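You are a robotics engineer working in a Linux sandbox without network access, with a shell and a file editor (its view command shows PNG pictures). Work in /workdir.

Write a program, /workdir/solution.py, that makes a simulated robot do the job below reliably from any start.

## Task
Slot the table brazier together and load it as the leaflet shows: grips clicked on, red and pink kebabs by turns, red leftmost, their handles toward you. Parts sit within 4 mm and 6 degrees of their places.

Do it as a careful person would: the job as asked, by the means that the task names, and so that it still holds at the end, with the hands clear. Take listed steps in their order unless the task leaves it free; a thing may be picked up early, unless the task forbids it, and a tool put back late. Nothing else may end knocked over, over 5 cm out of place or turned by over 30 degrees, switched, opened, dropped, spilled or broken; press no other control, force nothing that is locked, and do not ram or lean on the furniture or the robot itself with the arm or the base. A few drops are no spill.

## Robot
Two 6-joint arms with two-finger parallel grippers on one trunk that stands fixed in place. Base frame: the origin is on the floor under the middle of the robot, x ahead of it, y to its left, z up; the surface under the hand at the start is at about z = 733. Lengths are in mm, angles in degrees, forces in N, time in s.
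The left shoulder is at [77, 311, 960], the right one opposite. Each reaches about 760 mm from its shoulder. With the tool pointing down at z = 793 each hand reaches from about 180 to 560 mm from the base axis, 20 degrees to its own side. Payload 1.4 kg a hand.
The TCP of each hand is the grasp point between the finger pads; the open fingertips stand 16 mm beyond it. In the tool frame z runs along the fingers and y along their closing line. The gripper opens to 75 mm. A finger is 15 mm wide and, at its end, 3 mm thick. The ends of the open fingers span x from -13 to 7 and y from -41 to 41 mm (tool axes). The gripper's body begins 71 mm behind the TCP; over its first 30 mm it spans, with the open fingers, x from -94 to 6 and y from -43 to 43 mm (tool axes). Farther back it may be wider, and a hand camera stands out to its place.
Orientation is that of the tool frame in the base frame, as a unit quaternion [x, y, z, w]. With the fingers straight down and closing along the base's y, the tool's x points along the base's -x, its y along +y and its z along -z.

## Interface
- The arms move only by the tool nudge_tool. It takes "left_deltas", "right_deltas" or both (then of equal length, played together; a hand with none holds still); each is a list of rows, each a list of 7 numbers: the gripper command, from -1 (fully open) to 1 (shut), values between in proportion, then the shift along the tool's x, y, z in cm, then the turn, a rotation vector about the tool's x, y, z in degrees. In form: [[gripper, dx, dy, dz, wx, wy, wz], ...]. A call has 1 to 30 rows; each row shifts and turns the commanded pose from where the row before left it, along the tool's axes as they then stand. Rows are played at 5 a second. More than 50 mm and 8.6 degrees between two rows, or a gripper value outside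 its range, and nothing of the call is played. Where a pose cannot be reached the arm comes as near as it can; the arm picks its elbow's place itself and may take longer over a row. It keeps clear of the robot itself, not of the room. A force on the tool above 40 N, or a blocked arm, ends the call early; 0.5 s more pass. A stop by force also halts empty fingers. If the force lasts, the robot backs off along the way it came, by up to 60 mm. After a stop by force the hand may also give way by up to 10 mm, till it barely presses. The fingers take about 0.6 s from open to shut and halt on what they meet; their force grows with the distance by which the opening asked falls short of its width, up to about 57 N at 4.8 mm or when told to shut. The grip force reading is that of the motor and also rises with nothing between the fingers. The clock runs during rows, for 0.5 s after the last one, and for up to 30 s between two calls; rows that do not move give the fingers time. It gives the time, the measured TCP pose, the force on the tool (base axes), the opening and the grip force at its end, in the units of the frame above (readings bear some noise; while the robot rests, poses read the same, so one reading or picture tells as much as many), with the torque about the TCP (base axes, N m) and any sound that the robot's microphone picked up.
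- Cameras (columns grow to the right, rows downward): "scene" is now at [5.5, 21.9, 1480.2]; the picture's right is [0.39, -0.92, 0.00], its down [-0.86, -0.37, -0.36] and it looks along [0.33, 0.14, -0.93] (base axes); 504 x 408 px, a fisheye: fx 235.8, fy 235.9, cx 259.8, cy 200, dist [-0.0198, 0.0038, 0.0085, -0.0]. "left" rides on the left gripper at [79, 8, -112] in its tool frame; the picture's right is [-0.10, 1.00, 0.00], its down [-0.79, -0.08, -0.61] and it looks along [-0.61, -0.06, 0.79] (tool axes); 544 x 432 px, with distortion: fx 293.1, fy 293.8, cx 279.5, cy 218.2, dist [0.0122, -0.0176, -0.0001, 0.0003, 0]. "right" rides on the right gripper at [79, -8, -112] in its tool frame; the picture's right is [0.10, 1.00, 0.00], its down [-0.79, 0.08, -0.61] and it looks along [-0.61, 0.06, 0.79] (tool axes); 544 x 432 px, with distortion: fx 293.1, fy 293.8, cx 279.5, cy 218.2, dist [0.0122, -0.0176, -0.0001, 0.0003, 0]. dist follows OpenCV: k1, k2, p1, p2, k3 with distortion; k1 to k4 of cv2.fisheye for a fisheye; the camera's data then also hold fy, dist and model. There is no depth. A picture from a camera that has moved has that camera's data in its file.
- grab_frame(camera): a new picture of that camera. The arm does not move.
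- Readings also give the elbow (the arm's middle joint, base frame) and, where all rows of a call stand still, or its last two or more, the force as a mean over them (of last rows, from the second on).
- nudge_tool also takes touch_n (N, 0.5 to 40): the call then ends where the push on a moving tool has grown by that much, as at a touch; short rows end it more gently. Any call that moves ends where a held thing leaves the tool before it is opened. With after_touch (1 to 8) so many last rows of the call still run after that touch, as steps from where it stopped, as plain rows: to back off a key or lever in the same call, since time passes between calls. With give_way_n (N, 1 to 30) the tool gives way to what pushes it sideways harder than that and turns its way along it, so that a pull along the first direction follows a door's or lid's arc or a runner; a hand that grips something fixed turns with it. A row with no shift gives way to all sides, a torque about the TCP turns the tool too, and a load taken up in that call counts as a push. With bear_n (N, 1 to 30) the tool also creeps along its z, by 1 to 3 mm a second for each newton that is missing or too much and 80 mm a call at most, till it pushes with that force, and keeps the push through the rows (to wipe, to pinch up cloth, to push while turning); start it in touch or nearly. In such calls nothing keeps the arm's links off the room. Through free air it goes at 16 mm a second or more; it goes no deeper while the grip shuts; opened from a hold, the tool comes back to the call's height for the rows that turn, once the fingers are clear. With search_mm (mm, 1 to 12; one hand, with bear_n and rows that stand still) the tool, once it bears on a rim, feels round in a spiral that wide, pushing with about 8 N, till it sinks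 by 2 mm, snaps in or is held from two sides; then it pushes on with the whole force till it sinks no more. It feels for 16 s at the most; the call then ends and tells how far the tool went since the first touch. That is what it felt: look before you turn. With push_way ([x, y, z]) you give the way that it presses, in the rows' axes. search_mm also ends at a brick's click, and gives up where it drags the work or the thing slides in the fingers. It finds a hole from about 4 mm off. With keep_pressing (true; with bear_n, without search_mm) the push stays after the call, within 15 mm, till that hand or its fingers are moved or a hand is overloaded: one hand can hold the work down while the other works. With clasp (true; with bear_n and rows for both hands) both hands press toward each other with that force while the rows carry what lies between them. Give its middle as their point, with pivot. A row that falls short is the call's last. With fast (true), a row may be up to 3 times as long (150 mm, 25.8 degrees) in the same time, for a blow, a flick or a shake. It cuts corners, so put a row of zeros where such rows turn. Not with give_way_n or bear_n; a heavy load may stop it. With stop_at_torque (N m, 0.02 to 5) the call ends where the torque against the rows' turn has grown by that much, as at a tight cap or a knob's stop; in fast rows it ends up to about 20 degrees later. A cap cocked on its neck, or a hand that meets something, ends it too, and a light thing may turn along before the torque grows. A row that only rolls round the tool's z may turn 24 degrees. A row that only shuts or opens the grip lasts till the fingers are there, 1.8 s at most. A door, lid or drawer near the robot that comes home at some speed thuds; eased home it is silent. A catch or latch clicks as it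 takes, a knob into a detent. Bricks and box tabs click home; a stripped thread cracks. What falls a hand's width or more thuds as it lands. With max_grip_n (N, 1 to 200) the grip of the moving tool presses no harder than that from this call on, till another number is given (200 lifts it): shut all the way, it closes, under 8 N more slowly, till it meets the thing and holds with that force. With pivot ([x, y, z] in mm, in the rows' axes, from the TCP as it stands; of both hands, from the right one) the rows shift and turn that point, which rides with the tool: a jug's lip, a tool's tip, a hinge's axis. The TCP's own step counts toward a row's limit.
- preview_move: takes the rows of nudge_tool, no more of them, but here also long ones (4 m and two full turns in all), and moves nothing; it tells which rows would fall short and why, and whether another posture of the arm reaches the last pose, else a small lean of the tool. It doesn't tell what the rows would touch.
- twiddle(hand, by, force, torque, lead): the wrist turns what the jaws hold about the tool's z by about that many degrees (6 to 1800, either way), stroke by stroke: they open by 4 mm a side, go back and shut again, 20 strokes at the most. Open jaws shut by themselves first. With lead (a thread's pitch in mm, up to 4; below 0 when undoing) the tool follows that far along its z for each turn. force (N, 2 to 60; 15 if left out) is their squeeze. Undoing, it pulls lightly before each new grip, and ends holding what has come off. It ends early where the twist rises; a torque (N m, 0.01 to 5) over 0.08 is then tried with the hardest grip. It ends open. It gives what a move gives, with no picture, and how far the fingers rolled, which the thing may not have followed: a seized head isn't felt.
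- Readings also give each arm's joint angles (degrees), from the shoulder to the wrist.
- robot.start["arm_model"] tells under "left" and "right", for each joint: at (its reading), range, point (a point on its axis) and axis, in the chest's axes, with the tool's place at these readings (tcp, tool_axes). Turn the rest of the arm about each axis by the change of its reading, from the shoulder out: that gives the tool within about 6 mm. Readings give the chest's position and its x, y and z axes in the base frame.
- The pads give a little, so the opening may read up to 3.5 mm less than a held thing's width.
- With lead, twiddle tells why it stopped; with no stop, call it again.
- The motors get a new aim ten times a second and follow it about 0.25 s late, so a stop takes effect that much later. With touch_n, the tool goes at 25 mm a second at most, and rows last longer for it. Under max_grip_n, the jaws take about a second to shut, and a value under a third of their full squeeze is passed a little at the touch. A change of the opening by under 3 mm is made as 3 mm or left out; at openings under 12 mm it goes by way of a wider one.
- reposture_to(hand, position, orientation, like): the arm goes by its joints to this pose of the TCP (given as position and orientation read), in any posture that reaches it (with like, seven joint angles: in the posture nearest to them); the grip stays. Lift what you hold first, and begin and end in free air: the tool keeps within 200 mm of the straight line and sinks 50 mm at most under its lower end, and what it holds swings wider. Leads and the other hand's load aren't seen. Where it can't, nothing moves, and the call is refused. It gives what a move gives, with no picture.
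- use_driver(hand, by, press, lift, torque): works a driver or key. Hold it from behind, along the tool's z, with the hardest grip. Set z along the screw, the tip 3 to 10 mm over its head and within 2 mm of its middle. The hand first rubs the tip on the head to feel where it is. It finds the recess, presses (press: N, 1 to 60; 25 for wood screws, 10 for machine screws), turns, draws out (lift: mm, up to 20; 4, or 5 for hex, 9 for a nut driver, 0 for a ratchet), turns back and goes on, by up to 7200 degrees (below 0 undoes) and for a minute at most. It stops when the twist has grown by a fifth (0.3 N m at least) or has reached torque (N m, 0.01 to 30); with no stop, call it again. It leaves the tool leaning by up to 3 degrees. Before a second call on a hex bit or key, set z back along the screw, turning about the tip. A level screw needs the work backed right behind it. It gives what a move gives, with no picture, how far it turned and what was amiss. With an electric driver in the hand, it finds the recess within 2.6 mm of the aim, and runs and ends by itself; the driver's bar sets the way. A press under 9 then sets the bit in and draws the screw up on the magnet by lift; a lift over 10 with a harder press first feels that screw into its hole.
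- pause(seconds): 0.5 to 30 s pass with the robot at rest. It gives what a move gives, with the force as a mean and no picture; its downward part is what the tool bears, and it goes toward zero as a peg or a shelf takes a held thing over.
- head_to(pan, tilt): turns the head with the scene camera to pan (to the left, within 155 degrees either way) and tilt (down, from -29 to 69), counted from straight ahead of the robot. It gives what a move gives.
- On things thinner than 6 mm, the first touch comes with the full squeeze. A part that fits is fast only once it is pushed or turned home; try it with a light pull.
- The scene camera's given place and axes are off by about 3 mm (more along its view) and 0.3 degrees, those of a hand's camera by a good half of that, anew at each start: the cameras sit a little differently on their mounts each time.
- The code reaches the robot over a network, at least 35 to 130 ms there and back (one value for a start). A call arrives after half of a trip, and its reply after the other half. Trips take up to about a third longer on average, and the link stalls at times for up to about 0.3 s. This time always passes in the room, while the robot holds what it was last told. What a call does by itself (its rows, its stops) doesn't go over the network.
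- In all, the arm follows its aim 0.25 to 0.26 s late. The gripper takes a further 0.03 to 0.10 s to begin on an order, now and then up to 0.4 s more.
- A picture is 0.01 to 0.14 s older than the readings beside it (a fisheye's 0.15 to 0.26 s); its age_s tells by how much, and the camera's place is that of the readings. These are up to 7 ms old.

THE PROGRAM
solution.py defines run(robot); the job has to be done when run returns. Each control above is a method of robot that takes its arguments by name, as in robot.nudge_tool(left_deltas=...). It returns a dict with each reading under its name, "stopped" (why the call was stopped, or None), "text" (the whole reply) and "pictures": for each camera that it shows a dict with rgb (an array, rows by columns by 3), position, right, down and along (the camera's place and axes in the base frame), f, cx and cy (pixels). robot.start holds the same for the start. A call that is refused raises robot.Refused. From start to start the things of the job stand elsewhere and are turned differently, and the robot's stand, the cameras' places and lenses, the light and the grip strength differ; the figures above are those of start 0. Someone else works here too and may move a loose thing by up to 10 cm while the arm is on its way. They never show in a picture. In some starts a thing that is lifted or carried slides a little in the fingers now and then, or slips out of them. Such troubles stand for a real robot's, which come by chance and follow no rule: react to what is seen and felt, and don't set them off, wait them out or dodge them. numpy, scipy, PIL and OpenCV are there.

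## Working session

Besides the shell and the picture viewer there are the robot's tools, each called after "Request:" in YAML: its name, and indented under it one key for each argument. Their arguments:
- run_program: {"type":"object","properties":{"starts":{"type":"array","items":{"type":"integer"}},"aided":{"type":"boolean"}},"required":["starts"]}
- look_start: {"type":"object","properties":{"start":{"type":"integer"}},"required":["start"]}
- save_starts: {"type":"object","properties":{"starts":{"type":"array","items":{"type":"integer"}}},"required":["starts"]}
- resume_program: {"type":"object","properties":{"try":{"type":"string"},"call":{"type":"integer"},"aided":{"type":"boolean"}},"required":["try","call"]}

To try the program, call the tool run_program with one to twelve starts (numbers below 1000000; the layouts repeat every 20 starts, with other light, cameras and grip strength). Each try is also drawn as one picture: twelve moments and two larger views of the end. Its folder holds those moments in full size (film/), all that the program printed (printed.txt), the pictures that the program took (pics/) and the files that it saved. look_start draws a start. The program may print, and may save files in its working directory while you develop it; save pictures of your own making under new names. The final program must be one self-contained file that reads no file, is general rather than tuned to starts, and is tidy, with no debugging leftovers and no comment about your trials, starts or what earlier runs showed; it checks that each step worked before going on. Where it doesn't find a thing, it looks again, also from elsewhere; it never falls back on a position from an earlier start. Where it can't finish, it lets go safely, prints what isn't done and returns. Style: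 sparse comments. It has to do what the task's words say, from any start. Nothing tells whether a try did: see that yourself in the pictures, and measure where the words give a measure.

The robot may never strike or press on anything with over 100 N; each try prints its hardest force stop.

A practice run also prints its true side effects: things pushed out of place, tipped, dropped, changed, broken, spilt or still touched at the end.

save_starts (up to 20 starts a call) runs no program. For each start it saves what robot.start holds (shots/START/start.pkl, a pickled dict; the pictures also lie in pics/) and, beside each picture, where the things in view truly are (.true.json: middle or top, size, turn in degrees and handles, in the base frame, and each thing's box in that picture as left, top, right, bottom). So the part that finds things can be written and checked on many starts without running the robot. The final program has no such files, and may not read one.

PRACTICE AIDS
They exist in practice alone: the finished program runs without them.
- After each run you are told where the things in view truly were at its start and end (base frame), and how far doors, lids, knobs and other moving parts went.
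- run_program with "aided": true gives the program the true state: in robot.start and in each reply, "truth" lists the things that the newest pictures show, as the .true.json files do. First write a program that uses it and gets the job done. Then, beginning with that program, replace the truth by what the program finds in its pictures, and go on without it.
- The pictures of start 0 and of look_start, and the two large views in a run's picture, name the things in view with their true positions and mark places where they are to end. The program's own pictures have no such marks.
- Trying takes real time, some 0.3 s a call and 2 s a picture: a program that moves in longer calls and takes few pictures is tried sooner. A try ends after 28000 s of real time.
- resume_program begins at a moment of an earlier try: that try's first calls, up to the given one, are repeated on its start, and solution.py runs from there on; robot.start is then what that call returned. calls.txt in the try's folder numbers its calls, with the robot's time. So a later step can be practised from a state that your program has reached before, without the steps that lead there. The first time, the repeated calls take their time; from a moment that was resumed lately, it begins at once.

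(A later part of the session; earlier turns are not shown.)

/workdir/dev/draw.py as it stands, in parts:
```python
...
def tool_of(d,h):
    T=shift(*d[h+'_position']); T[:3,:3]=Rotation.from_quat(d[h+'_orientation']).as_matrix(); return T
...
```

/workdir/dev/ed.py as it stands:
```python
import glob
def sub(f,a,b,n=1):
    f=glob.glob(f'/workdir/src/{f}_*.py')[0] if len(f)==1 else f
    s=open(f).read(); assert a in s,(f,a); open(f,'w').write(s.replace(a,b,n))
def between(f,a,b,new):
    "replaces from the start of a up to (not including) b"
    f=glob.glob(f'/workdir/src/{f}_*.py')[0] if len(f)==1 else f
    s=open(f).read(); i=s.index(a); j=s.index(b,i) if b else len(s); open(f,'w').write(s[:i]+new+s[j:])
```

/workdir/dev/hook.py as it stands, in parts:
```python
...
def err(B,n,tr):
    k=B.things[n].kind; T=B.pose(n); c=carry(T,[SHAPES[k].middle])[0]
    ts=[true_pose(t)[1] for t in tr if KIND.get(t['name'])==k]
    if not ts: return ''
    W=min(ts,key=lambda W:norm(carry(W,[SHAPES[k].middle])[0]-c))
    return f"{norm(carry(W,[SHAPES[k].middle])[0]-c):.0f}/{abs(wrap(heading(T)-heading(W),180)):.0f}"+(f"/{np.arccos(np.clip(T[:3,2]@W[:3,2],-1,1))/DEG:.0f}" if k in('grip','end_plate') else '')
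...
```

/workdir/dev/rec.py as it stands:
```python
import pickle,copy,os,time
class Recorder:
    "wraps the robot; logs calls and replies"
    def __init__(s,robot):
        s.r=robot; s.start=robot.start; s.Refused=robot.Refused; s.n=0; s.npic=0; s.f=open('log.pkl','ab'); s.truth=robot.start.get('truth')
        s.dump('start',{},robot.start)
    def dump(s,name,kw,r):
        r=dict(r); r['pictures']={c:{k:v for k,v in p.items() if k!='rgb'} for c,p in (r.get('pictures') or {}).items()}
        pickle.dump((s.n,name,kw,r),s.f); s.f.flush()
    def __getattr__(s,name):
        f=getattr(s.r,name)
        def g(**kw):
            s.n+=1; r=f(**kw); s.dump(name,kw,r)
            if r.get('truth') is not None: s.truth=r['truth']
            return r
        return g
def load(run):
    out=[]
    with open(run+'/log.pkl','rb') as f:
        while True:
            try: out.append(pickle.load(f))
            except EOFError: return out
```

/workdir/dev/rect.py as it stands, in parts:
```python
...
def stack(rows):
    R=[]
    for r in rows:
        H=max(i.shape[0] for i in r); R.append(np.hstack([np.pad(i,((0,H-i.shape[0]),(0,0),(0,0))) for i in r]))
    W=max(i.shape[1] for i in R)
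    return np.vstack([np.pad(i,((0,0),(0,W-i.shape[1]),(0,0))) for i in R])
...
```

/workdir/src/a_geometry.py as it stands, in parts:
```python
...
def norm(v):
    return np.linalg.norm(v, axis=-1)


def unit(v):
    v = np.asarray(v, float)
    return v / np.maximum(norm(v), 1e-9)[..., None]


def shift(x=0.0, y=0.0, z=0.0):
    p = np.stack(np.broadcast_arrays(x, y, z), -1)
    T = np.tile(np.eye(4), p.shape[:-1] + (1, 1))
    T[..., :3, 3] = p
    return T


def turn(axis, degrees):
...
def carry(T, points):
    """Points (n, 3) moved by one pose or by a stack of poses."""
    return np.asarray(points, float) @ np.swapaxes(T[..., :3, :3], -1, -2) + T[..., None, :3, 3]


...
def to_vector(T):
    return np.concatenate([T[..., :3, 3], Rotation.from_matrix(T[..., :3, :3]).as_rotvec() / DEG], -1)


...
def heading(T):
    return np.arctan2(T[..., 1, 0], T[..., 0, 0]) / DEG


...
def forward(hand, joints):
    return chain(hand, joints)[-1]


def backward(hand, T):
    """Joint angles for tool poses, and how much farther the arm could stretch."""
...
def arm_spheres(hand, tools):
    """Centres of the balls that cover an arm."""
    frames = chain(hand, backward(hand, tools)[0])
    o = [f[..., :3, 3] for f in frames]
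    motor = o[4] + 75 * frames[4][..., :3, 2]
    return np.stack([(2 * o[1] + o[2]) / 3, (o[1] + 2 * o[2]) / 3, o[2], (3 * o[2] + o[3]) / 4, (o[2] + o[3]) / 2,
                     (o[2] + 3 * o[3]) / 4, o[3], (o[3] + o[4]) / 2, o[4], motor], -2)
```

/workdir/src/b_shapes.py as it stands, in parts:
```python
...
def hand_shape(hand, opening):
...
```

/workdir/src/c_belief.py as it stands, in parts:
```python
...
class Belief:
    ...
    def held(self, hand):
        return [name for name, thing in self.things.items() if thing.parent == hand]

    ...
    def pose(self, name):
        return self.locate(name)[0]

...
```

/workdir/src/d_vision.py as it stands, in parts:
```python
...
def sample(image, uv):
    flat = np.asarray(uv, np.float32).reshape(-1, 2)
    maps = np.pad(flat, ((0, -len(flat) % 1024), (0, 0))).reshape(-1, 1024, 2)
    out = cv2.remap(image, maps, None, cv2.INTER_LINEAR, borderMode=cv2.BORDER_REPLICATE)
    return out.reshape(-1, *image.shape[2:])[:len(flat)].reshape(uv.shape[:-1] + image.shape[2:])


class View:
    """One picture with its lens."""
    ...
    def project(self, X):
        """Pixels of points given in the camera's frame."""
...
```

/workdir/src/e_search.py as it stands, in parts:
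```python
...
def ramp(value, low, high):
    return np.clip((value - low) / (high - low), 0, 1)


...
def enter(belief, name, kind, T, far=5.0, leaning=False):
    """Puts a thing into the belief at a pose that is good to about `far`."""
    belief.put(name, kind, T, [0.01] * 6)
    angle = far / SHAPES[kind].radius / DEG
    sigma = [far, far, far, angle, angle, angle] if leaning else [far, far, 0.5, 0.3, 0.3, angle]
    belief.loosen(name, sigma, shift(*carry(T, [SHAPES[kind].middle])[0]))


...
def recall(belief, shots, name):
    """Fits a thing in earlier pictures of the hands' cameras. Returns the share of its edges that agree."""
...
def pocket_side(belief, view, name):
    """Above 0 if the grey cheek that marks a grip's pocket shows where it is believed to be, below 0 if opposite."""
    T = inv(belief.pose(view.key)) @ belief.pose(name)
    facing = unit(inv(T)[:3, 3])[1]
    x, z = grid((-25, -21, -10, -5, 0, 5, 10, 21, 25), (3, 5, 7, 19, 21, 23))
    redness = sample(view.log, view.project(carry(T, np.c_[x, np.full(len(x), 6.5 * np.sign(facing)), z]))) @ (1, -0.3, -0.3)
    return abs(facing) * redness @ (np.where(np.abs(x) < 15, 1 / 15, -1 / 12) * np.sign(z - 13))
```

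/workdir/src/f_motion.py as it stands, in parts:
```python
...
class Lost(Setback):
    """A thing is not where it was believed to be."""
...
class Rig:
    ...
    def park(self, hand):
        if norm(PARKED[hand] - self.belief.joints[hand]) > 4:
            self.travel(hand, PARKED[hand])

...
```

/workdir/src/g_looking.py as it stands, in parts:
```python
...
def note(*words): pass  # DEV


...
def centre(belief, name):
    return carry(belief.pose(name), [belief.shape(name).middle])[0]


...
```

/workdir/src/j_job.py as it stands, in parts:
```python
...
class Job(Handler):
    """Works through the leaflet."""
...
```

```bash
cd /workdir/dev && cat show.py; cat ../src/d_vision.py
```

```text
# show.py RUN n1 n2 ... [-s scale] [-c cols] [-b (prior)] [-r raw]
from draw import *
import pickle,sys,glob
a=sys.argv[1:]; opt=lambda k,d:(type(d)(a.pop(a.index(k)+1)),a.remove(k))[0] if k in a else d
sc=opt('-s',1.0); cols=opt('-c',3); crop=opt('-x',''); flags=[x for x in a if x[0]=='-']; a=[x for x in a if x[0]!='-']
run=sorted(glob.glob(f'/workdir/runs/*{a[0]}*'))[-1]; ims=[]
for n in a[1:]:
    c,p,b0,B,txt=pickle.load(open(f'{run}/obs/{n}.pk','rb'))
    if '-b' in flags: B=pickle.loads(b0)
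    if '-r' in flags: B.things={'x':SimpleNamespace(kind='grip',parent=None,local=np.eye(4))}; B.renew(('x',),[1]*6)
    ims.append(overlay(B,View(c,p),list(B.things),scale=sc,text=f'{n} {txt}',crop=[int(x) for x in crop.split(',')] if crop else None))
sheet(ims,min(cols,len(ims)),'/workdir/v/o.png')
from c_belief import *  # DEV


# ---------------------------------------------------------------- vision

TO_RGB = np.array([[1, 1, 1], [2 / 3, -1 / 3, -1 / 3], [1 / 3, 1 / 3, -2 / 3]])
TO_COLOUR = np.linalg.inv(TO_RGB)
# Brightness, hue and saturation, weighted so that shadows count for little.
METRIC = np.array([[0.8, 0, 0], [0, 4.5, 0.8], [0, -2.25, 1.6]])
TO_FEATURE = (TO_COLOUR @ METRIC).astype(np.float32)


def sample(image, uv):
    flat = np.asarray(uv, np.float32).reshape(-1, 2)
    maps = np.pad(flat, ((0, -len(flat) % 1024), (0, 0))).reshape(-1, 1024, 2)
    out = cv2.remap(image, maps, None, cv2.INTER_LINEAR, borderMode=cv2.BORDER_REPLICATE)
    return out.reshape(-1, *image.shape[2:])[:len(flat)].reshape(uv.shape[:-1] + image.shape[2:])


class View:
    """One picture with its lens."""

    def __init__(self, camera, picture):
        self.camera, self.key = camera, (camera, "mount")
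        self.rgb = np.ascontiguousarray(picture["rgb"], np.float32)
        self.log = np.log(self.rgb + 8)
        self.features = self.log @ TO_FEATURE
        self.size = np.array(self.rgb.shape[1::-1])
        self.focal = np.array([picture["f"], picture.get("fy", picture["f"])], float)
        self.centre = np.array([picture["cx"], picture["cy"]], float)
        self.dist = np.r_[picture.get("dist", []), np.zeros(5)]
        self.fisheye = "fish" in str(picture.get("model"))

    def project(self, X):
        """Pixels of points given in the camera's frame."""
        k = self.dist
        if self.fisheye:
            r = np.maximum(norm(X[..., :2]), 1e-6)
            t = np.minimum(np.arctan2(r, X[..., 2]), 1.5)
            xy = X[..., :2] * (t * (1 + k[0] * t ** 2 + k[1] * t ** 4 + k[2] * t ** 6 + k[3] * t ** 8) / r)[..., None]
        else:
            x, y = np.moveaxis(np.clip(X[..., :2] / np.maximum(X[..., 2:], 1e-3), -50, 50), -1, 0)
            r = np.minimum(x * x + y * y, 2)
            f = 1 + k[0] * r + k[1] * r ** 2 + k[4] * r ** 3
            xy = np.stack([x * f + 2 * k[2] * x * y + k[3] * (r + 2 * x * x),
                           y * f + 2 * k[3] * x * y + k[2] * (r + 2 * y * y)], -1)
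        return xy * self.focal + self.centre

    def inside(self, uv, border=5):
        return ((uv > border) & (uv < self.size - 1 - border)).all(-1)


def cast(belief, camera, eye, points, skip=(), grow=1.5):
    """For rays from the eye through the points: where each enters and leaves each solid (1 is the point)."""
    names = [n for n in list(belief.things) + list(HANDS) if n not in skip]
    S = belief.solids(names)
    pad = np.repeat(np.where(np.isin(S.owners, HANDS), grow, -0.3), S.counts)
    room = (pad - S.planes @ np.r_[eye, 1]).astype(np.float32)
    slope = (points - eye).astype(np.float32) @ S.planes[:, :3].T.astype(np.float32)
    t = room / np.where(np.abs(slope) < 1e-6, np.float32(1e-6), slope)
    enter = np.maximum.reduceat(np.where(slope <= -1e-6, t, np.float32(-1e6)), S.starts, 1)
    leave = np.minimum.reduceat(np.where(slope > -1e-6, t, np.float32(1e6)), S.starts, 1)
    hit = (enter < leave) & (leave > 0)
    if camera in HANDS:
        hit[:, np.flatnonzero(S.owners == camera)[belief.shape(camera).body:]] = False
    return np.where(hit, enter, np.inf), leave, S


def behind_arms(belief, camera, eye, points):
    balls = np.vstack([arm_spheres(hand, belief.pose(hand)) for hand in HANDS if hand != camera]) - eye
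    rays = unit(points - eye)
    along = np.clip(rays @ balls.T, 0, norm(points - eye)[:, None])
    return (norm(along[..., None] * rays[:, None] - balls) < np.resize(ARM_RADII, len(balls))).any(1)


def visible_edges(belief, view, names):
    """Points on the things' edges that the camera should see, with the contrast expected across each."""
    if not names:
        return None
    C = belief.pose(view.key)
    eye, rows = C[:3, 3], []
    for k, name in enumerate(names):
        T, s = belief.pose(name), belief.shape(name).samples
        X = carry(T, s[:, :3])
        along, n1, n2 = (s[:, i:i + 3] @ T[:3, :3].T for i in (3, 6, 9))
        ray, scale = unit(eye - X), view.focal[0] / norm(eye - X)
        f1, f2 = (n1 * ray).sum(1), (n2 * ray).sum(1)
        crease = (f1 > 0) & (f2 > 0)
        keep = np.where(crease, np.minimum(f1 * s[:, 12], f2 * s[:, 13]) * scale > 3, np.maximum(f1, f2) > 0)
        keep &= view.inside(view.project(carry(inv(C), X))) & (np.abs((along * ray).sum(1)) < 0.97)
        rows.append(np.c_[s, X, along, n1 + n2, scale, crease, np.full(len(s), k)][keep])
    rows = np.vstack(rows)
    if not len(rows):
        return None
    X, owner = rows[:, 17:20], rows[:, 28].astype(int)
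    enter, leave, S = cast(belief, view.camera, eye, X)
    depth = norm(X - eye)[:, None]
    own = S.owners == np.array(names)[owner][:, None]
    ahead = (enter - 1) * depth < -1.0
    blocking = ahead & ~(own & (((1 - leave) * depth < 1) & ((leave - enter) * depth < 8)
                                | np.isin(S.owners, HANDS)))
    behind = np.where(ahead | (own & ((enter - 1) * depth < 5)), np.inf, enter)
    to_table = (TABLE - eye[2]) / np.minimum(X[:, 2] - eye[2], -1e-6)
    foot = eye + (X - eye) * to_table[:, None]
    ground = np.where((np.abs(foot[:, 0] - 530) < 320) & (np.abs(foot[:, 1]) < 650), WOOD, ANY)
    backdrop = np.where(behind.min(1) < to_table, S.colours[behind.argmin(1)], ground)
    colour = rows[:, 15].astype(int)
    contrast = (COLOURS[backdrop] - COLOURS[colour]) @ METRIC
    contrast[(rows[:, 27] > 0) | (backdrop == ANY) | (colour == ANY) | (norm(contrast) < 0.4)] = 0
    keep = ~blocking.any(1) & ~behind_arms(belief, view.camera, eye, X)
    if not keep.any():
        return None
    rows, X, owner = rows[keep], X[keep], owner[keep]
    uv = view.project(carry(inv(C), X))
    tangent = view.project(carry(inv(C), X + rows[:, 20:23])) - uv
    across = unit(tangent)[:, ::-1] * (1, -1)
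    across *= np.where(((view.project(carry(inv(C), X + rows[:, 23:26])) - uv) * across).sum(1) < 0, -1, 1)[:, None]
    pixels = norm(tangent) * rows[:, 14]
    line = np.unique(owner * 10000 + rows[:, 16], return_inverse=True)[1]
    length = np.bincount(line, pixels)[line]
    count = pixels / length * np.minimum(length / 10, np.sqrt(length / 10))
    return SimpleNamespace(names=names, owner=owner, local=rows[:, :3], across=across, contrast=contrast[keep],
                           count=count, sigma=np.hypot(0.4, rows[:, 16] % 1 * 10 * rows[:, 26]), line=rows[:, 16], uv=uv)


def linearise(belief, view, E, basis):
    """Pixels of the edge points, and their derivatives along the columns of a basis of the state."""
    C, camera = belief.locate(view.key)
    uv, D = np.zeros((len(E.owner), 2)), np.zeros((len(E.owner), 2, basis.shape[1]))
    for k, name in enumerate(E.names):
        mine = E.owner == k
        if mine.any():
            T, G = belief.locate(name)
            X = carry(inv(C) @ T, E.local[mine])
            twist = adjoint(inv(C)) @ (G - camera) @ basis
            uv[mine] = view.project(X)
            lens = np.stack([view.project(X + 0.1 * e) - uv[mine] for e in np.eye(3)], -1) * 10
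            D[mine] = lens @ (twist[:3] + DEG * np.cross(twist[3:].T, X[:, None]).transpose(0, 2, 1))
    return uv, D


def rough_matches(view, E, uv, D):
    """Annealed random search for steps that lay the edges on the picture's; the best few that differ."""
    rng = np.random.default_rng(0)
    _, reach, axes = np.linalg.svd(D.reshape(-1, D.shape[2]) / np.sqrt(len(uv)), full_matrices=False)
    if reach[0] < 1.0:
        return np.zeros((1, D.shape[2]))
    axes, reach = axes[reach > 0.5][:8], reach[reach > 0.5][:8]
    weight = E.count * np.where(norm(E.contrast) > 0, 1, 0.6)
    pick = np.searchsorted(np.cumsum(weight), (np.arange(200) + 0.5) * weight.sum() / 200)
    pick, times = np.unique(pick, return_counts=True)
    weight = times / 200 * min(weight.sum(), 40) * 1.5
    move = (D[pick] @ axes.T).astype(np.float32).reshape(-1, len(axes))
    signed, way = norm(E.contrast[pick]) > 0, (unit(E.contrast[pick]) / 0.35).astype(np.float32)
    scale = float(np.clip(reach[0] / 3, 1.3, 7))
    z = rng.normal(size=(int(np.clip(60 * np.prod(1 + reach / scale), 400, 9000)), len(axes))) * 1.25
    z[0] = 0
    while True:
        soft = cv2.GaussianBlur(view.features, (0, 0), scale * 0.55)
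        at = uv[pick].astype(np.float32) + (z.astype(np.float32) @ move.T).reshape(len(z), -1, 2)
        off = (E.across[pick] * scale).astype(np.float32)
        step = sample(soft, at + off) - sample(soft, at - off)
        fit = np.tanh(np.where(signed, np.einsum("pnc,nc->pn", step, way),
                               np.sqrt(np.einsum("pnc,pnc->pn", step, step)) / 0.35))
        z = z[np.argsort(0.35 * (z ** 2).sum(1) - fit @ weight)]
        best = []
        while len(z) and len(best) < 30:
            best.append(z[0])
            z = z[norm((z - z[0]) * reach) > (2.0 if scale == 1 else 0.8 * scale)]
        if scale == 1:
            return np.array(best[:4]) @ axes
        scale = max(scale / 1.45, 1)
        z = np.repeat(best, 8 + 120 // np.arange(2, len(best) + 2), 0)
        z = np.vstack([best, z + rng.normal(size=z.shape) * np.minimum(scale / reach / 2, 0.6)])


def find_peaks(view, E, uv):
    """Offsets and strengths of the picture's edges across each model edge."""
    t = np.arange(-6, 6.01, 0.5)
    along = E.across[:, ::-1] * (1, -1)
    at = uv[:, None] + t[:, None] * E.across[:, None]
    profile = sum(sample(view.rgb, at + s * along[:, None]) for s in (-1.5, -0.5, 0.5, 1.5)) / 4
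    slope = (profile[:, 3:] - profile[:, :-3]) / (profile.mean(1, keepdims=True) + 12) @ TO_FEATURE
    signed = (norm(E.contrast) > 0)[:, None]
    r = np.where(signed, (slope * unit(E.contrast)[:, None]).sum(2), norm(slope))
    a, b, c = r[:, :-2], r[:, 1:-1], r[:, 2:]
    offset = t[1:-4] + 0.75 + 0.25 * (a - c) / np.minimum(a - 2 * b + c, -1e-6)
    strength = np.clip((b - np.where(signed, 0.04, 0.07)) / np.maximum(0.15, 0.7 * b.max(1, keepdims=True)), 0, 1)
    peak = (b > a) & (b >= c)
    return np.where(peak, offset, 99), np.where(peak, strength, 0)


def refine(belief, view, E, start, basis, z):
    """Robust least squares from one rough match."""
    for widths in ((1.8, 1.5, 1.3), (1.3, 1.1, 1.0), (1.0, 0.9, 0.9)):
        belief.x = start + basis @ z
        if widths[0] > 1.5:
            E = visible_edges(belief, view, E.names) or E
        uv, D = linearise(belief, view, E, basis)
        J = np.einsum("nk,nkr->nr", E.across, D)
        offset, strength = find_peaks(view, E, uv)
        origin, index = z, np.arange(len(uv))
        for width in widths:
            miss = offset - (J @ (z - origin))[:, None]
            match = strength / (1 + (miss / (width * E.sigma[:, None] / 0.6)) ** 2) ** 2
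            best = match.argmax(1)
            weight = match[index, best] * E.count / E.sigma ** 2
            information = np.eye(len(z)) + (J.T * weight) @ J
            z = np.linalg.solve(information, (J.T * weight) @ (offset[index, best] + J @ origin))
    agree = (np.minimum(2 * strength, 1) * (np.abs(miss) < 2 * E.sigma[:, None])).max(1)
    share = E.count * np.where(norm(E.contrast) > 0, 1, 0.5)
    close = (agree + match[index, best]) @ share / share.sum() / 2
    return SimpleNamespace(z=z, spread=np.linalg.inv(information), seen=E.count.sum(), close=close,
                           quality=agree @ share / share.sum())


def fit(belief, view, names, least=0.55):
    """Lays the things' edges on the picture and updates the belief if they agree."""
    E = visible_edges(belief, view, names)
    if E is None or E.count.sum() < 3:
        return SimpleNamespace(ok=False, seen=0.0, quality=0.0, step=0.0)
    H = np.vstack([belief.relative(name, view.key)[1] for name in names])
    variance, axes = np.linalg.eigh(H @ belief.P @ H.T)
    basis = belief.P @ H.T @ (axes[:, variance > 1e-6] / np.sqrt(variance[variance > 1e-6]))
    start, seen = belief.x.copy(), E.count.sum()
    modes = [refine(belief, view, E, start, basis, z) for z in rough_matches(view, E, *linearise(belief, view, E, basis))]
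    score = np.array([min(10 + 1.5 * seen, 70) * m.close * min(m.seen / seen, 1) ** 0.3 - m.z @ m.z / 2 for m in modes])
    best, odds = modes[score.argmax()], np.exp(score - score.max())
    best.step = norm(best.z)
    best.ok = best.quality > least and best.step < 6.5
    belief.x = start + basis @ best.z * best.ok
    if best.ok:
        doubt = sum(p * np.outer(m.z - best.z, m.z - best.z) for p, m in zip(odds / odds.sum(), modes))
        belief.P -= basis @ (np.eye(len(best.z)) - best.spread - doubt) @ basis.T
    return best


def track(belief, view, name, slack=None):
    """Fits a thing where it is believed to be and, if that agrees badly, with more freedom."""
    before = belief.x.copy(), belief.P.copy()
    tight = fit(belief, view, [name])
    if slack is None or tight.seen < 8 or tight.quality > 0.78:
        return tight
    after = belief.x, belief.P
    belief.x, belief.P = before
    belief.loosen(name, *slack)
    loose = fit(belief, view, [name])
    if loose.ok and loose.quality > tight.quality + 0.1 and loose.seen > 0.6 * tight.seen:
        return loose
    belief.x, belief.P = after
    return tight
```

```bash
cd /workdir/dev && python3 show.py 028 271 334 340 348 -s 1.3 -c 2 -r
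```

```text
(no output)
```

View /workdir/v/o.png

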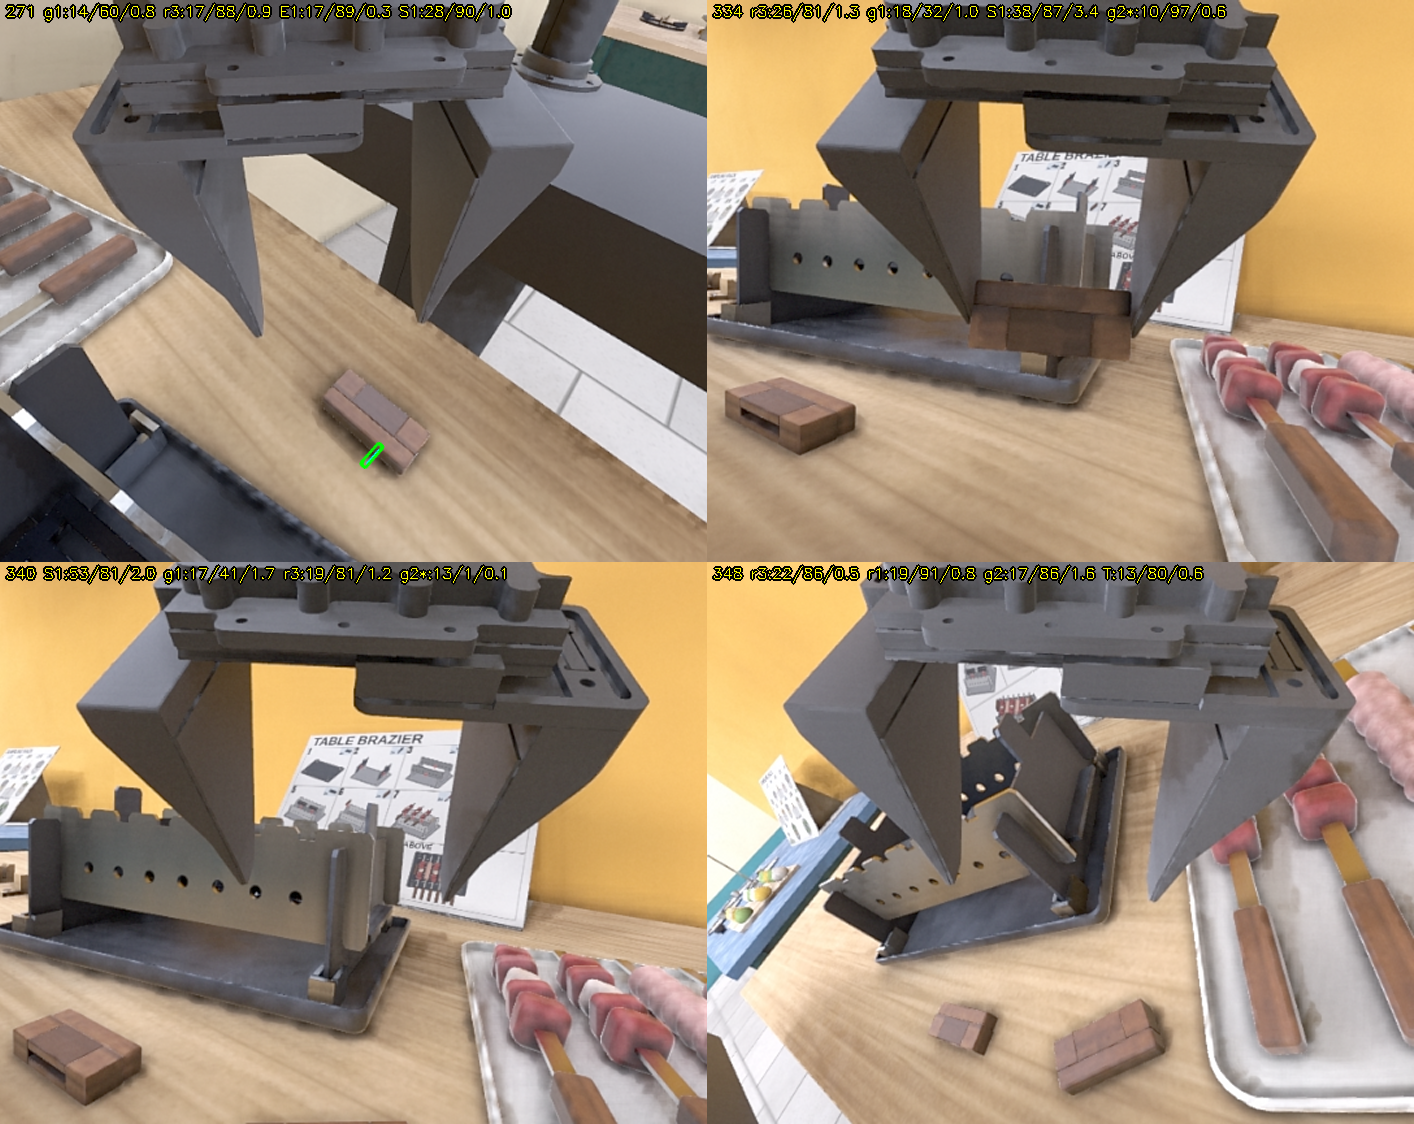

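```bash
cd /workdir/dev && python3 - <<'E'
from mock import *
from j_job import *
from rec import load
L=load('/workdir/runs/028_start27')
c,p,b0,B,txt=pickle.load(open('/workdir/runs/028_start27/obs/334.pk','rb'))
print(B.pose('grip2').round(2),B.pose('right').round(2))
for n,name,kw,r in L:
    if 333<=n<=340: print(n,name,r.get('right_position'),r.get('right_grip_width'),r.get('right_wrist_force'),r.get('heard'),r.get('stopped'),[(t['centre'],t['yaw'],t['tilt']) for t in r.get('truth') or [] if 'grip' in t['name']])
d=pickle.load(open('/workdir/runs/028_start27/ck332.pk','rb')); print(d['grasp']['right'].held.round(2))
E
```

```text
[[ -0.5  -0.9   0.2 308.5]
 [  0.9  -0.4   0.1 -42.7]
 [ -0.    0.2   1.  783.2]
 [  0.    0.    0.    1. ]] [[ -0.6  -0.5   0.7 303.7]
 [ -0.3   0.9   0.3 -45. ]
 [ -0.7   0.   -0.7 806.4]
 [  0.    0.    0.    1. ]]
333 nudge_tool [306.6, -46.3, 800.7] 59.0 [-0.8, 0.6, 2.8] None None [([275.0, 77.0, 739.0], 93.0, 90), ([312.0, -38.0, 796.0], 116.0, 13)]
334 grab_frame None None None None None [([275.0, 77.0, 739.0], 93.0, 90), ([312.0, -38.0, 796.0], 116.0, 13)]
335 nudge_tool [306.3, -46.9, 775.7] 59.0 [0.3, 0.4, 3.0] None None [([275.0, 77.0, 739.0], 93.0, 90), ([312.0, -38.0, 771.0], 117.0, 12)]
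336 nudge_tool [306.2, -46.9, 775.6] 59.0 [0.2, 0.7, 2.0] None None [([275.0, 77.0, 739.0], 93.0, 90), ([312.0, -38.0, 771.0], 117.0, 12)]
337 nudge_tool [307.8, -46.4, 776.4] 59.0 [-0.4, 1.0, 0.3] None None [([275.0, 77.0, 739.0], 93.0, 90), ([313.0, -37.0, 772.0], 117.0, 12)]
338 nudge_tool [308.1, -47.1, 775.8] 74.9 [-1.3, 0.5, -3.2] None None [([275.0, 77.0, 739.0], 93.0, 90), ([292.0, -52.0, 739.0], 126.0, 90)]
339 nudge_tool [311.0, -46.4, 837.4] 74.9 [-0.3, -0.3, -4.4] None None [([275.0, 77.0, 739.0], 93.0, 90), ([292.0, -52.0, 739.0], 126.0, 90)]
340 grab_frame None None None None None [([275.0, 77.0, 739.0], 93.0, 90), ([292.0, -52.0, 739.0], 126.0, 90)]
[[ 0.   1.   0.   0. ]
 [ 0.5  0.  -0.9 12. ]
 [-0.9  0.  -0.5 21.9]
 [ 0.   0.   0.   1. ]]
```

```bash
cd /workdir/dev && python3 - <<'E'
from mock import *
from j_job import *
from rec import load
import re,glob
L=load('/workdir/runs/028_start27')
for n,name,kw,r in L:
    if n in(335,336): 
        print(n,np.sum(kw['right_deltas'],0)[1:],len(kw['right_deltas']),r['text'][:900])
        T=tool_of(r,'right'); print(backward('right',T)); s=arm_spheres('right',T); print(np.c_[s,ARM_RADII])
for run in sorted(glob.glob('/workdir/runs/02*')):
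    try:
        for n,name,kw,r in load(run):
            t=r.get('text','')
            if name=='nudge_tool' and ('reach' in t or 'short' in t or 'itself' in t): print(run[-12:],n,t[:200])
    except Exception as e: pass
E
```

```text
335 [ 2.8  0.3  2.7 -0.4 -0.9 -0.2] 7 clock: 558.1
left_position: [140.5, 416.7, 1003.2]
left_orientation: [-0.469, 0.881, 0.031, 0.055]
left_wrist_force: [0.2, 0.4, 0.0]
left_torque: [-0.05, -0.04, 0.04]
left_grip_width: 30.2
left_gripper_force: 0.0
left_joint angles: [-55.3, -25.3, 0.0, 117.9, 80.0, 90.3, 0.7]
left_elbow: [7.1, 224.2, 1198.9]
right_position: [306.3, -46.9, 775.7]
right_orientation: [-0.201, 0.899, 0.096, 0.377]
right_wrist_force: [0.3, 0.4, 3.0]
right_torque: [-0.06, 0.04, 0.0]
right_grip_width: 59.0
right_gripper_force: 60.4
right_joint angles: [51.6, 21.0, 0.0, 148.2, -32.3, 107.4, 19.5]
right_elbow: [131.2, -209.9, 1206.0]
right hand out of reach, approached as far as the arm can: row 4 (row 4: the arm would meet the robot's body; short by 3.0 mm and 0.0 degrees)
right joints allow a turn about the tool's z of: [0.0, -100.0]
chest position: [0.1, -0.2, 959.9]
chest axes: [[1.0, 0.0, 0.0], [0.0, 1.0, 0.0
(array([ 51.6,  21. ,  58.1, -32.1, -17.4,  19.5]), np.float64(315.62518968631775))
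[[  92.  -259.6 1042.2   55. ]
 [ 111.6 -234.9 1124.3   55. ]
 [ 131.2 -210.2 1206.5   55. ]
 [ 147.5 -189.6 1149.2   50. ]
 [ 163.9 -168.9 1091.9   48. ]
 [ 180.2 -148.3 1034.6   45. ]
 [ 196.6 -127.7  977.3   42. ]
 [ 212.2 -107.9  950.2   40. ]
 [ 227.9  -88.1  923.2   38. ]
 [ 262.   -45.1  974.4   36. ]]
336 [ 1.7  0.5  1.8 -0.4 -0.5  0.6] 7 clock: 559.1
left_position: [140.5, 416.7, 1003.2]
left_orientation: [-0.469, 0.881, 0.031, 0.055]
left_wrist_force: [0.1, 0.6, 0.0]
left_torque: [-0.04, 0.0, 0.03]
left_grip_width: 30.2
left_gripper_force: 0.0
left_joint angles: [-55.3, -25.3, 0.0, 117.9, 80.0, 90.3, 0.7]
left_elbow: [7.1, 224.2, 1198.9]
right_position: [306.2, -46.9, 775.6]
right_orientation: [-0.201, 0.899, 0.096, 0.377]
right_wrist_force: [0.2, 0.7, 2.0]
right_torque: [-0.03, 0.02, -0.01]
right_grip_width: 59.0
right_gripper_force: 60.0
right_joint angles: [51.6, 21.0, 0.0, 148.2, -32.2, 107.4, 19.5]
right_elbow: [131.2, -209.9, 1206.0]
right hand out of reach, approached as far as the arm can: row 2 (row 2: the arm would meet the robot's body; short by 5.0 mm and 0.0 degrees)
right joints allow a turn about the tool's z of: [0.0, -100.0]
chest position: [0.1, -0.2, 959.9]
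chest axes: [[1.0, 0.0, 0.0], [0.0, 1.0, 0.0
(array([ 51.6,  21. ,  58.1, -32.2, -17.5,  19.5]), np.float64(315.6917652661053))
[[  92.  -259.6 1042.1   55. ]
 [ 111.6 -234.9 1124.3   55. ]
 [ 131.2 -210.1 1206.4   55. ]
 [ 147.5 -189.5 1149.1   50. ]
 [ 163.8 -168.9 1091.8   48. ]
 [ 180.1 -148.3 1034.5   45. ]
 [ 196.5 -127.7  977.2   42. ]
 [ 212.1 -107.9  950.1   40. ]
 [ 227.8  -88.1  923.1   38. ]
 [ 261.9  -45.1  974.3   36. ]]
s/025_start0 11 clock: 25.6
left_position: [241.3, 282.9, 952.0]
left_orientation: [0.014, 0.973, -0.026, 0.228]
left_wrist_force: [0.4, 0.7, 0.8]
left_torque: [0.0, 0.11, -0.04]
left_grip_width: 75.0
left_gripper_fo
/028_start27 335 clock: 558.1
left_position: [140.5, 416.7, 1003.2]
left_orientation: [-0.469, 0.881, 0.031, 0.055]
left_wrist_force: [0.2, 0.4, 0.0]
left_torque: [-0.05, -0.04, 0.04]
left_grip_width: 30.2
left_grippe
/028_start27 336 clock: 559.1
left_position: [140.5, 416.7, 1003.2]
left_orientation: [-0.469, 0.881, 0.031, 0.055]
left_wrist_force: [0.1, 0.6, 0.0]
left_torque: [-0.04, 0.0, 0.03]
left_grip_width: 30.2
left_gripper_
```

```bash
cd /workdir/dev && cat > t24.py <<'E'
from mock import *
from j_job import *
import glob
from rec import load
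ims=[]
run='/workdir/runs/028_start27'
for n in (271,275,284,348,350,352,359,361,363,370,372,374,381,383,385,392):
    c,p,b0,B,txt=pickle.load(open(f'{run}/obs/{n}.pk','rb')); v=View(c,p)
    name='grip1' if n in(271,284) else 'grip2'
    C=B.pose(v.key); X=centre(B,name); u=v.project(carry(inv(C),[X]))[0]
    im=cv2.getRectSubPix(v.rgb,(110,110),tuple(map(float,u))).astype('u1')[::-1,::-1,::-1]
    im=cv2.resize(im,None,fx=2.2,fy=2.2,interpolation=cv2.INTER_CUBIC); d=unit(carry(inv(B.pose(name)),[C[:3,3]])[0]-(0,0,13))
    cv2.putText(im,f'{n} {d.round(1)}',(2,14),0,.45,(0,255,255)); ims.append(im)
cv2.imwrite('/workdir/v/o.png',np.vstack([np.hstack(ims[i:i+4]) for i in range(0,16,4)]))
E
python3 t24.py
```

```text
(no output)
```

View /workdir/v/o.png

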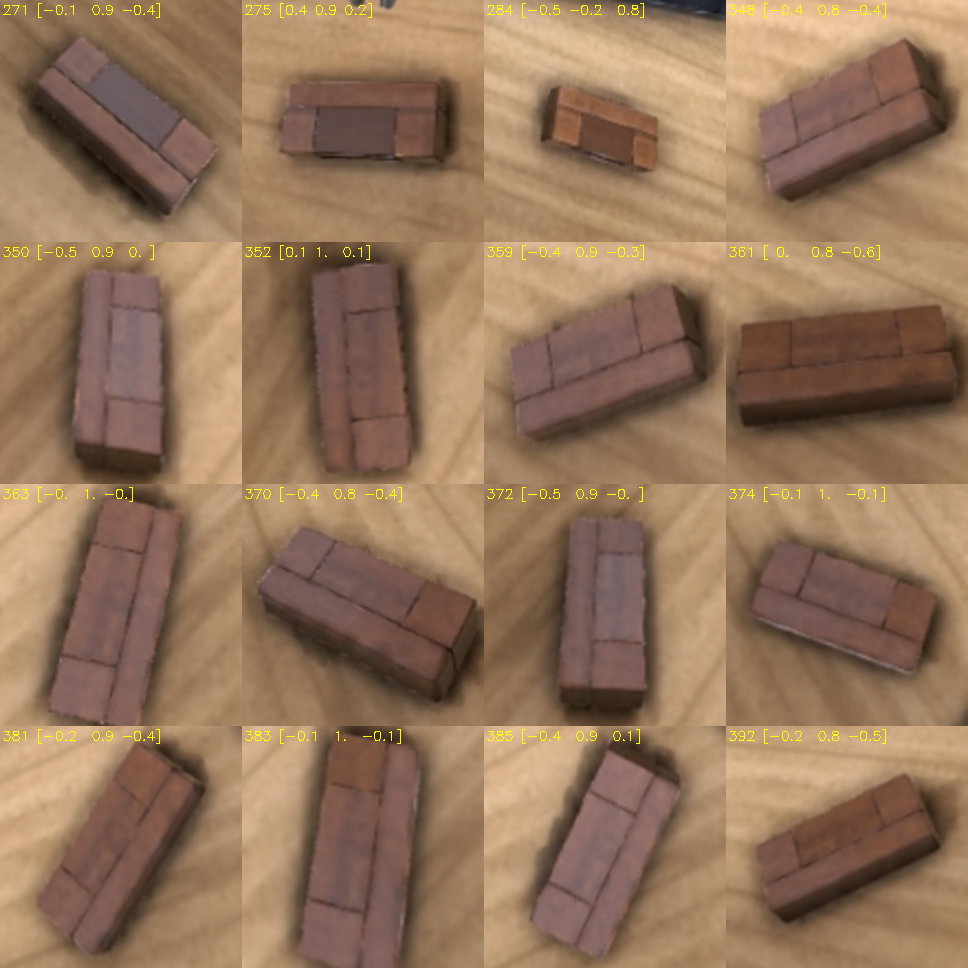

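```bash
cd /workdir/dev && python3 - <<'E'
from ed import *
between('e','def pocket_side(',None,'''def pocket_side(belief, shot, name):
    """Above 0 if the seams round a grip's pocket show where it is believed to be, below 0 if they show opposite."""
    T = inv(shot.pose) @ belief.pose(name)
    facing = unit(inv(T)[:3, 3] - (0, 0, 13))[1]
    x, z = np.meshgrid(np.arange(-25, 25.1, 0.5), np.arange(2, 24.1, 0.5))
    face = sample(shot.view.log, shot.view.project(carry(T, np.dstack([x, 0 * x + 6.1 * np.sign(facing), z])))).mean(-1)

    def seams(face):
        return np.ptp(face[:15, 13:26].mean(0)) + np.ptp(face[:15, -26:-13].mean(0)) + np.ptp(face[23:34].mean(1))

    return ramp(abs(facing), 0.3, 0.7) * (seams(face) - seams(face[::-1]))


def settle_grip(belief, shots, name):
    """Enters a grip standing or lying, whichever the pictures bear out. Returns whether they leave no doubt."""
    T, trials = belief.pose(name), []
    standing = shift(*carry(T, [(0, 0, 13)])[0, :2], TABLE) @ turn("z", heading(T))
    for rest in (standing, standing @ shift(0, 13, 6.1) @ turn("x", 90)):
        trial = copy.deepcopy(belief)
        enter(trial, name, "grip", rest, 6)
        agreement = recall(trial, shots, name)
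        pocket = np.mean([pocket_side(trial, shot, name) for shot in shots])
        trials.append(SimpleNamespace(pose=trial.pose(name), score=agreement + min(abs(pocket), 0.2), pocket=pocket))
    best = max(trials, key=lambda trial: trial.score)
    GRIPS[:] = [(round(t.score, 2), round(t.pocket, 2)) for t in trials]  # DEV
    if best.score < 0.5 or abs(trials[0].score - trials[1].score) < 0.12 or best is trials[1] and abs(best.pocket) < 0.08:
        return False
    enter(belief, name, "grip", best.pose @ shift(z=26) @ turn("y", 180) if best.pocket < -0.08 else best.pose, 1.5)
    return True
GRIPS=[]  # DEV
''')
between('g','''            flat = shift(*centre(B, name)[:2], TABLE)''','''        raise Lost(name)

    def search''','''            if len(shots) > 1 and settle_grip(B, shots, name):
                note("pocket", name, GRIPS)  # DEV
                return self.inspected.add(name)
            note("unsure", name, GRIPS)  # DEV
''')
E
cat > t25.py <<'E'
from mock import *
from j_job import *
import glob
from rec import load
def shot(run,n):
    c,p,b0,B,txt=pickle.load(open(f'{run}/obs/{n}.pk','rb')); v=View(c,p)
    return B,SimpleNamespace(view=v,joints=dict(B.joints),pose=B.pose(v.key))
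run='/workdir/runs/028_start27'; TR={n:r.get('truth') for n,_,_,r in load(run)}
for name,ns in [('grip1',(271,284)),('grip1',(284,286)),('grip1',(271,279)),('grip2',(348,350)),('grip2',(350,352)),('grip2',(359,361)),('grip2',(361,363)),('grip2',(370,372)),('grip2',(372,374)),('grip2',(381,383)),('grip2',(392,394)),('grip2',(394,396))]:
    S=[shot(run,n) for n in ns]; B=S[-1][0]
    ok=settle_grip(B,[s for _,s in S],name); print(name,ns,ok,np.array(GRIPS).round(2).tolist(),err(B,name,TR[ns[-1]]),B.pose(name)[:3,2])
E
python3 t25.py; grep -h -B1 pocket ../runs/026*/dev.log | cut -c1-80
```

```text
grip1 (271, 284) True [[0.42, -0.09], [0.76, -0.78]] 3/0/0 [1. 0. 0.]
grip1 (284, 286) True [[0.38, 0.0], [0.66, -0.93]] 4/2/2 [1.  0.1 0. ]
grip1 (271, 279) True [[0.39, -0.09], [0.81, -0.78]] 3/1/1 [1.  0.1 0. ]
grip2 (348, 350) True [[0.39, 0.08], [0.78, -0.56]] 5/0/180 [-0.8 -0.6 -0. ]
grip2 (350, 352) True [[0.31, 0.0], [0.73, -0.58]] 4/0/180 [-0.8 -0.6  0. ]
grip2 (359, 361) True [[0.4, -0.09], [0.78, -0.52]] 3/0/180 [-0.8 -0.6 -0. ]
grip2 (361, 363) True [[0.55, -0.14], [0.76, -0.48]] 2/0/180 [-0.8 -0.6 -0. ]
grip2 (370, 372) True [[0.28, -0.01], [0.74, -0.63]] 3/0/180 [-0.8 -0.6 -0. ]
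grip2 (372, 374) True [[0.37, 0.0], [0.65, -0.63]] 2/0/180 [-0.8 -0.6  0. ]
grip2 (381, 383) True [[0.39, 0.0], [0.84, -0.66]] 3/0/180 [-0.8 -0.6 -0. ]
grip2 (392, 394) True [[0.26, 0.02], [0.79, -0.61]] 2/1/179 [-0.8 -0.6 -0. ]
grip2 (394, 396) True [[0.27, 0.0], [0.59, -0.68]] 2/1/179 [-0.8 -0.6 -0. ]
  [43] R T:19/89/1.3 r3:25/83/0.9 r2:22/76/0.5 g1:14/83/0.3
    pocket grip1 False 0.149
  [45] R Q1:21/94/2.6 T:13/96/1.3 p3:19/74/1.4 B:17/94/0.9
    pocket grip2 False -0.173
--
  [43] R T:14/90/0.6 B:19/96/0.7 Q1:19/99/1.4 g1:14/90/0.8
    pocket grip1 False -0.14
  [45] R G:58/78/0.8 g2:17/82/0.5 T:11/85/0.8 B:16/97/0.6
    pocket grip2 False -0.117
--
  [43] R G:66/83/0.9 p2:21/95/1.5 r2:21/76/0.9 r1:22/77/0.5
    pocket grip1 False 0.125
  [45] R T:18/91/1.4 r3:23/85/1.4 p3:24/83/1.5 p1:20/97/0.4
    pocket grip2 True -0.004
--
  [43] R G:64/82/0.8 p1:27/92/0.6 Q1:23/94/2.1 r2:22/83/1.4
    pocket grip1 False -0.151
  [45] R T:17/77/1.1 g2:15/85/0.8 p3:16/77/1.7 r1:17/84/0.7
    pocket grip2 True 0.001
--
  [43] R r1:27/65/2.5 r3:23/88/2.0 Q2:21/95/2.5 Q1:17/95/1.6
    pocket grip1 False 0.174
  [45] R p3:25/78/0.7 p1:24/91/1.0 r1:23/56/0.5 T:8/100/0.7
    pocket grip2 False 0.138
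```

```bash
cd /workdir/dev && python3 - <<'E'
from ed import *
sub('e','score=agreement + min(abs(pocket), 0.2), pocket=pocket))','score=agreement + min(abs(pocket), 0.5) / 3, pocket=pocket))')
sub('e','abs(best.pocket) < 0.08:','abs(best.pocket) < 0.2:')
sub('e','if best.pocket < -0.08 else','if best.pocket < -0.2 else')
E
cat >> t25.py <<'E'
for run in sorted(glob.glob('/workdir/runs/026*')):
    TR=load(run)[0][3]['truth']
    for name,n in (('grip1',43),('grip2',45)):
        B,s=shot(run,n); ok=settle_grip(B,[s],name); print(run[-7:],name,ok,np.array(GRIPS).round(2).tolist(),err(B,name,TR))
E
python3 t25.py | tail -10
cat > ../solution.py <<'E'
import sys; sys.path[:0]=['/workdir/src','/workdir/dev']
from j_job import *
from hook import *
def run(robot):
    R=Job(robot); B=R.belief; rng=np.random.default_rng(0); out=[]
    for h in HANDS: R.park(h)
    for h in ('right',):
        n=60000
        J=rng.uniform((-60,0,0,-60,-60,-110),(90,0,0,110,60,110),(n,6)); T=forward(h,J)
        T[:,:3,3]=rng.uniform((150,-480,742),(380,150,960),(n,3))
        J,st=backward(h,T); ok=(np.minimum(J-LIMITS[0],LIMITS[1]-J).min(1)>2)&(st>4)&(T[:,2,2]<-.3); T=T[ok]
        P=carry(T,hand_shape(h,75).skin); d=np.maximum(np.maximum(P[...,0]-DECK[0],np.abs(P[...,1])-DECK[1]),P[...,2]-DECK[2]).min(1)
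        T=T[(d>-25)&(d<45)&(P[...,2].min(1)>TABLE)][:700]
        for t in T:
            v=to_vector(inv(R.tool[h])@t)*(.1,.1,.1,1,1,1)
            try: r=robot.preview_move(**{h+'_deltas':[[-1,*v.tolist()]]})['text']
            except robot.Refused as e: r='REF '+str(e)
            out.append((h,t,r))
    pickle.dump(out,open('prev.pk','wb'))
E
```

```text
_start0 grip1 True [[0.37, 0.0], [0.65, 0.55]] 4/1/1
_start0 grip2 True [[0.31, 0.0], [0.63, -0.74]] 3/1/1
start17 grip1 True [[0.42, 0.12], [0.68, -0.72]] 3/0/0
start17 grip2 True [[0.27, 0.02], [0.66, -0.47]] 3/0/0
start18 grip1 True [[0.42, -0.11], [0.75, 0.63]] 2/0/0
start18 grip2 True [[0.64, 0.2], [0.34, 0.02]] 3/1/0
_start2 grip1 True [[0.29, -0.01], [0.56, -0.95]] 5/0/0
_start2 grip2 True [[0.51, -0.01], [0.32, 0.14]] 4/0/0
_start6 grip1 True [[0.29, 0.0], [0.63, 0.64]] 5/1/1
_start6 grip2 False [[0.28, 0.0], [0.49, 0.5]] 1/2/2
```

Request:
run_program:
  starts: [27]
  aided: true

```text
start 27: the program ran to its end; ended at 36 s after 702 calls; force stops 0; side effects: none; picture: runs/029_start27/film.png
truly, at the start (base frame, mm): brazier base middle [487.0, 194.0, 747.0], turned -178.0 degrees; brazier end plate middle [500.0, 480.0, 801.0], turned -90.0 degrees; notched side plate middle [390.0, 480.0, 776.0], turned -90.0 degrees; brazier end plate middle [555.0, 480.0, 801.0], turned -90.0 degrees; notched side plate middle [445.0, 480.0, 776.0], turned -90.0 degrees; coal grate middle [267.0, 498.0, 749.0], turned -84.0 degrees; charcoal briquette middle [242.0, 286.0, 749.0], turned 60.0 degrees; charcoal briquette middle [286.0, 174.0, 749.0], turned -96.0 degrees; lamb cube kebab middle [429.0, -104.0, 751.0], turned -73.0 degrees; minced kebab middle [456.0, -194.0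, 751.0], turned -73.0 degrees; lamb cube kebab middle [443.0, -149.0, 751.0], turned -73.0 degrees; minced kebab middle [496.0, -329.0, 751.0], turned -73.0 degrees; lamb cube kebab middle [483.0, -284.0, 751.0], turned -73.0 degrees; minced kebab middle [469.0, -239.0, 751.0], turned -73.0 degrees; wooden carrying grip middle [275.0, 77.0, 739.0], turned 93.0 degrees; wooden carrying grip middle [235.0, -214.0, 739.0], turned 100.0 degrees
truly, at the end (base frame, mm): brazier base middle [487.0, 194.0, 747.0], turned -178.0 degrees; brazier end plate middle [500.0, 480.0, 801.0], turned -90.0 degrees; notched side plate middle [390.0, 480.0, 776.0], turned -90.0 degrees; brazier end plate middle [555.0, 480.0, 801.0], turned -90.0 degrees; notched side plate middle [445.0, 480.0, 776.0], turned -90.0 degrees; coal grate middle [267.0, 498.0, 749.0], turned -84.0 degrees; charcoal briquette middle [242.0, 286.0, 749.0], turned 60.0 degrees; charcoal briquette middle [286.0, 174.0, 749.0], turned -96.0 degrees; lamb cube kebab middle [429.0, -104.0, 751.0], turned -73.0 degrees; minced kebab middle [456.0, -194.0, 751.0], turned -73.0 degrees; lamb cube kebab middle [443.0, -149.0, 751.0], turned -73.0 degrees; minced kebab middle [496.0, -329.0, 751.0], turned -73.0 degrees; lamb cube kebab middle [483.0, -284.0, 751.0], turned -73.0 degrees; minced kebab middle [469.0, -239.0, 751.0], turned -73.0 degrees; wooden carrying grip middle [275.0, 77.0, 739.0], turned 93.0 degrees; wooden carrying grip middle [235.0, -214.0, 739.0], turned 100.0 degrees
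```

```bash
cd /workdir/dev && cat > t26.py <<'E'
from mock import *
from j_job import *
import re,collections
O=pickle.load(open('/workdir/runs/029_start27/prev.pk','rb'))
print(collections.Counter(re.sub(r'-?[\d.]+','#',r)[:150] for _,_,r in O).most_common(6))
T=np.array([t for _,t,_ in O]); body=np.array(["body" in r for _,_,r in O]); fine=np.array(["short" not in r for _,_,r in O])
S=hand_shape('right',75)
def dd(P): return np.maximum(np.maximum(P[...,0]-DECK[0],np.abs(P[...,1])-DECK[1]),P[...,2]-DECK[2])
def de(P): return norm(np.maximum(np.stack([P[...,0]-DECK[0],np.abs(P[...,1])-DECK[1],P[...,2]-DECK[2]],-1),0))+np.minimum(dd(P),0)
parts=np.array([de(carry(T,skin)).min(1) for _,skin in S.hulls]).T
arm=(de(arm_spheres('right',T))-ARM_RADII).min(1)
A=np.c_[parts,arm]; k=A.argmin(1); d=A.min(1)
for p in sorted(set(k)):
    m=k==p; print(p,m.sum(),'body max',np.sort(d[m&body])[-5:],'fine min',np.sort(d[m&fine])[:5])
E
python3 t26.py
```

```text
[('every row is in reach', 393), ("right hand would fall short: row # (row #: the arm would meet the robot's body; short by # mm and # degrees; no clear posture reaches the last pose fr", 184), ("right hand would fall short: row # (row #: the arm would meet the robot's body; short by # mm and # degrees; another posture of the arm reaches the la", 110), ('right hand would fall short: row # (row #: joint # at its end (# is at the shoulder); short by # mm and # degrees; another posture of the arm reaches ', 11), ('right hand would fall short: row # (row #: joint # at its end (# is at the shoulder); short by # mm and # degrees; no clear posture reaches the last p', 2)]
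0 109 body max [33.5 37.4 37.7 44.8 47.1] fine min [-18.1 -12.7 -11.2  -4.6  -0.6]
1 59 body max [28.2 30.1 36.1 48.1 55.3] fine min [-9.9 -5.7 -3.8 -3.7 -3.5]
2 68 body max [30.6 39.9 44.4 51.6 54.5] fine min [-8.2 -5.9  2.   2.7  4.4]
3 65 body max [14.1 15.  20.6 22.1 32.1] fine min [-11.3  -7.1  -4.2   4.1   7.4]
4 38 body max [12.4 15.  16.1 21.1 30.4] fine min [ 0.4 16.  16.2 17.3 17.3]
5 24 body max [ 7.9 10.8 17.  19.4 38.4] fine min [-3.8  3.4  6.1 16.8 23.2]
6 7 body max [-7.5 -4.3  7.6  8.1 12.3] fine min [9.7]
7 2 body max [-10.5] fine min [2.6]
8 6 body max [-23.4 -17.8 -15.4  -9.6] fine min [13.8 48.3]
9 275 body max [40.2 41.  43.4 43.6 45.1] fine min [-22.5 -21.4 -21.1 -21.  -20. ]
10 10 body max [-11.2  -9.6  -0.4   0.8] fine min [17.6 44.2 45.6 46.3 49.7]
11 37 body max [20.  29.  30.4 33.3 38.9] fine min [-9.4 10.6 19.5 24.2 32.9]
```

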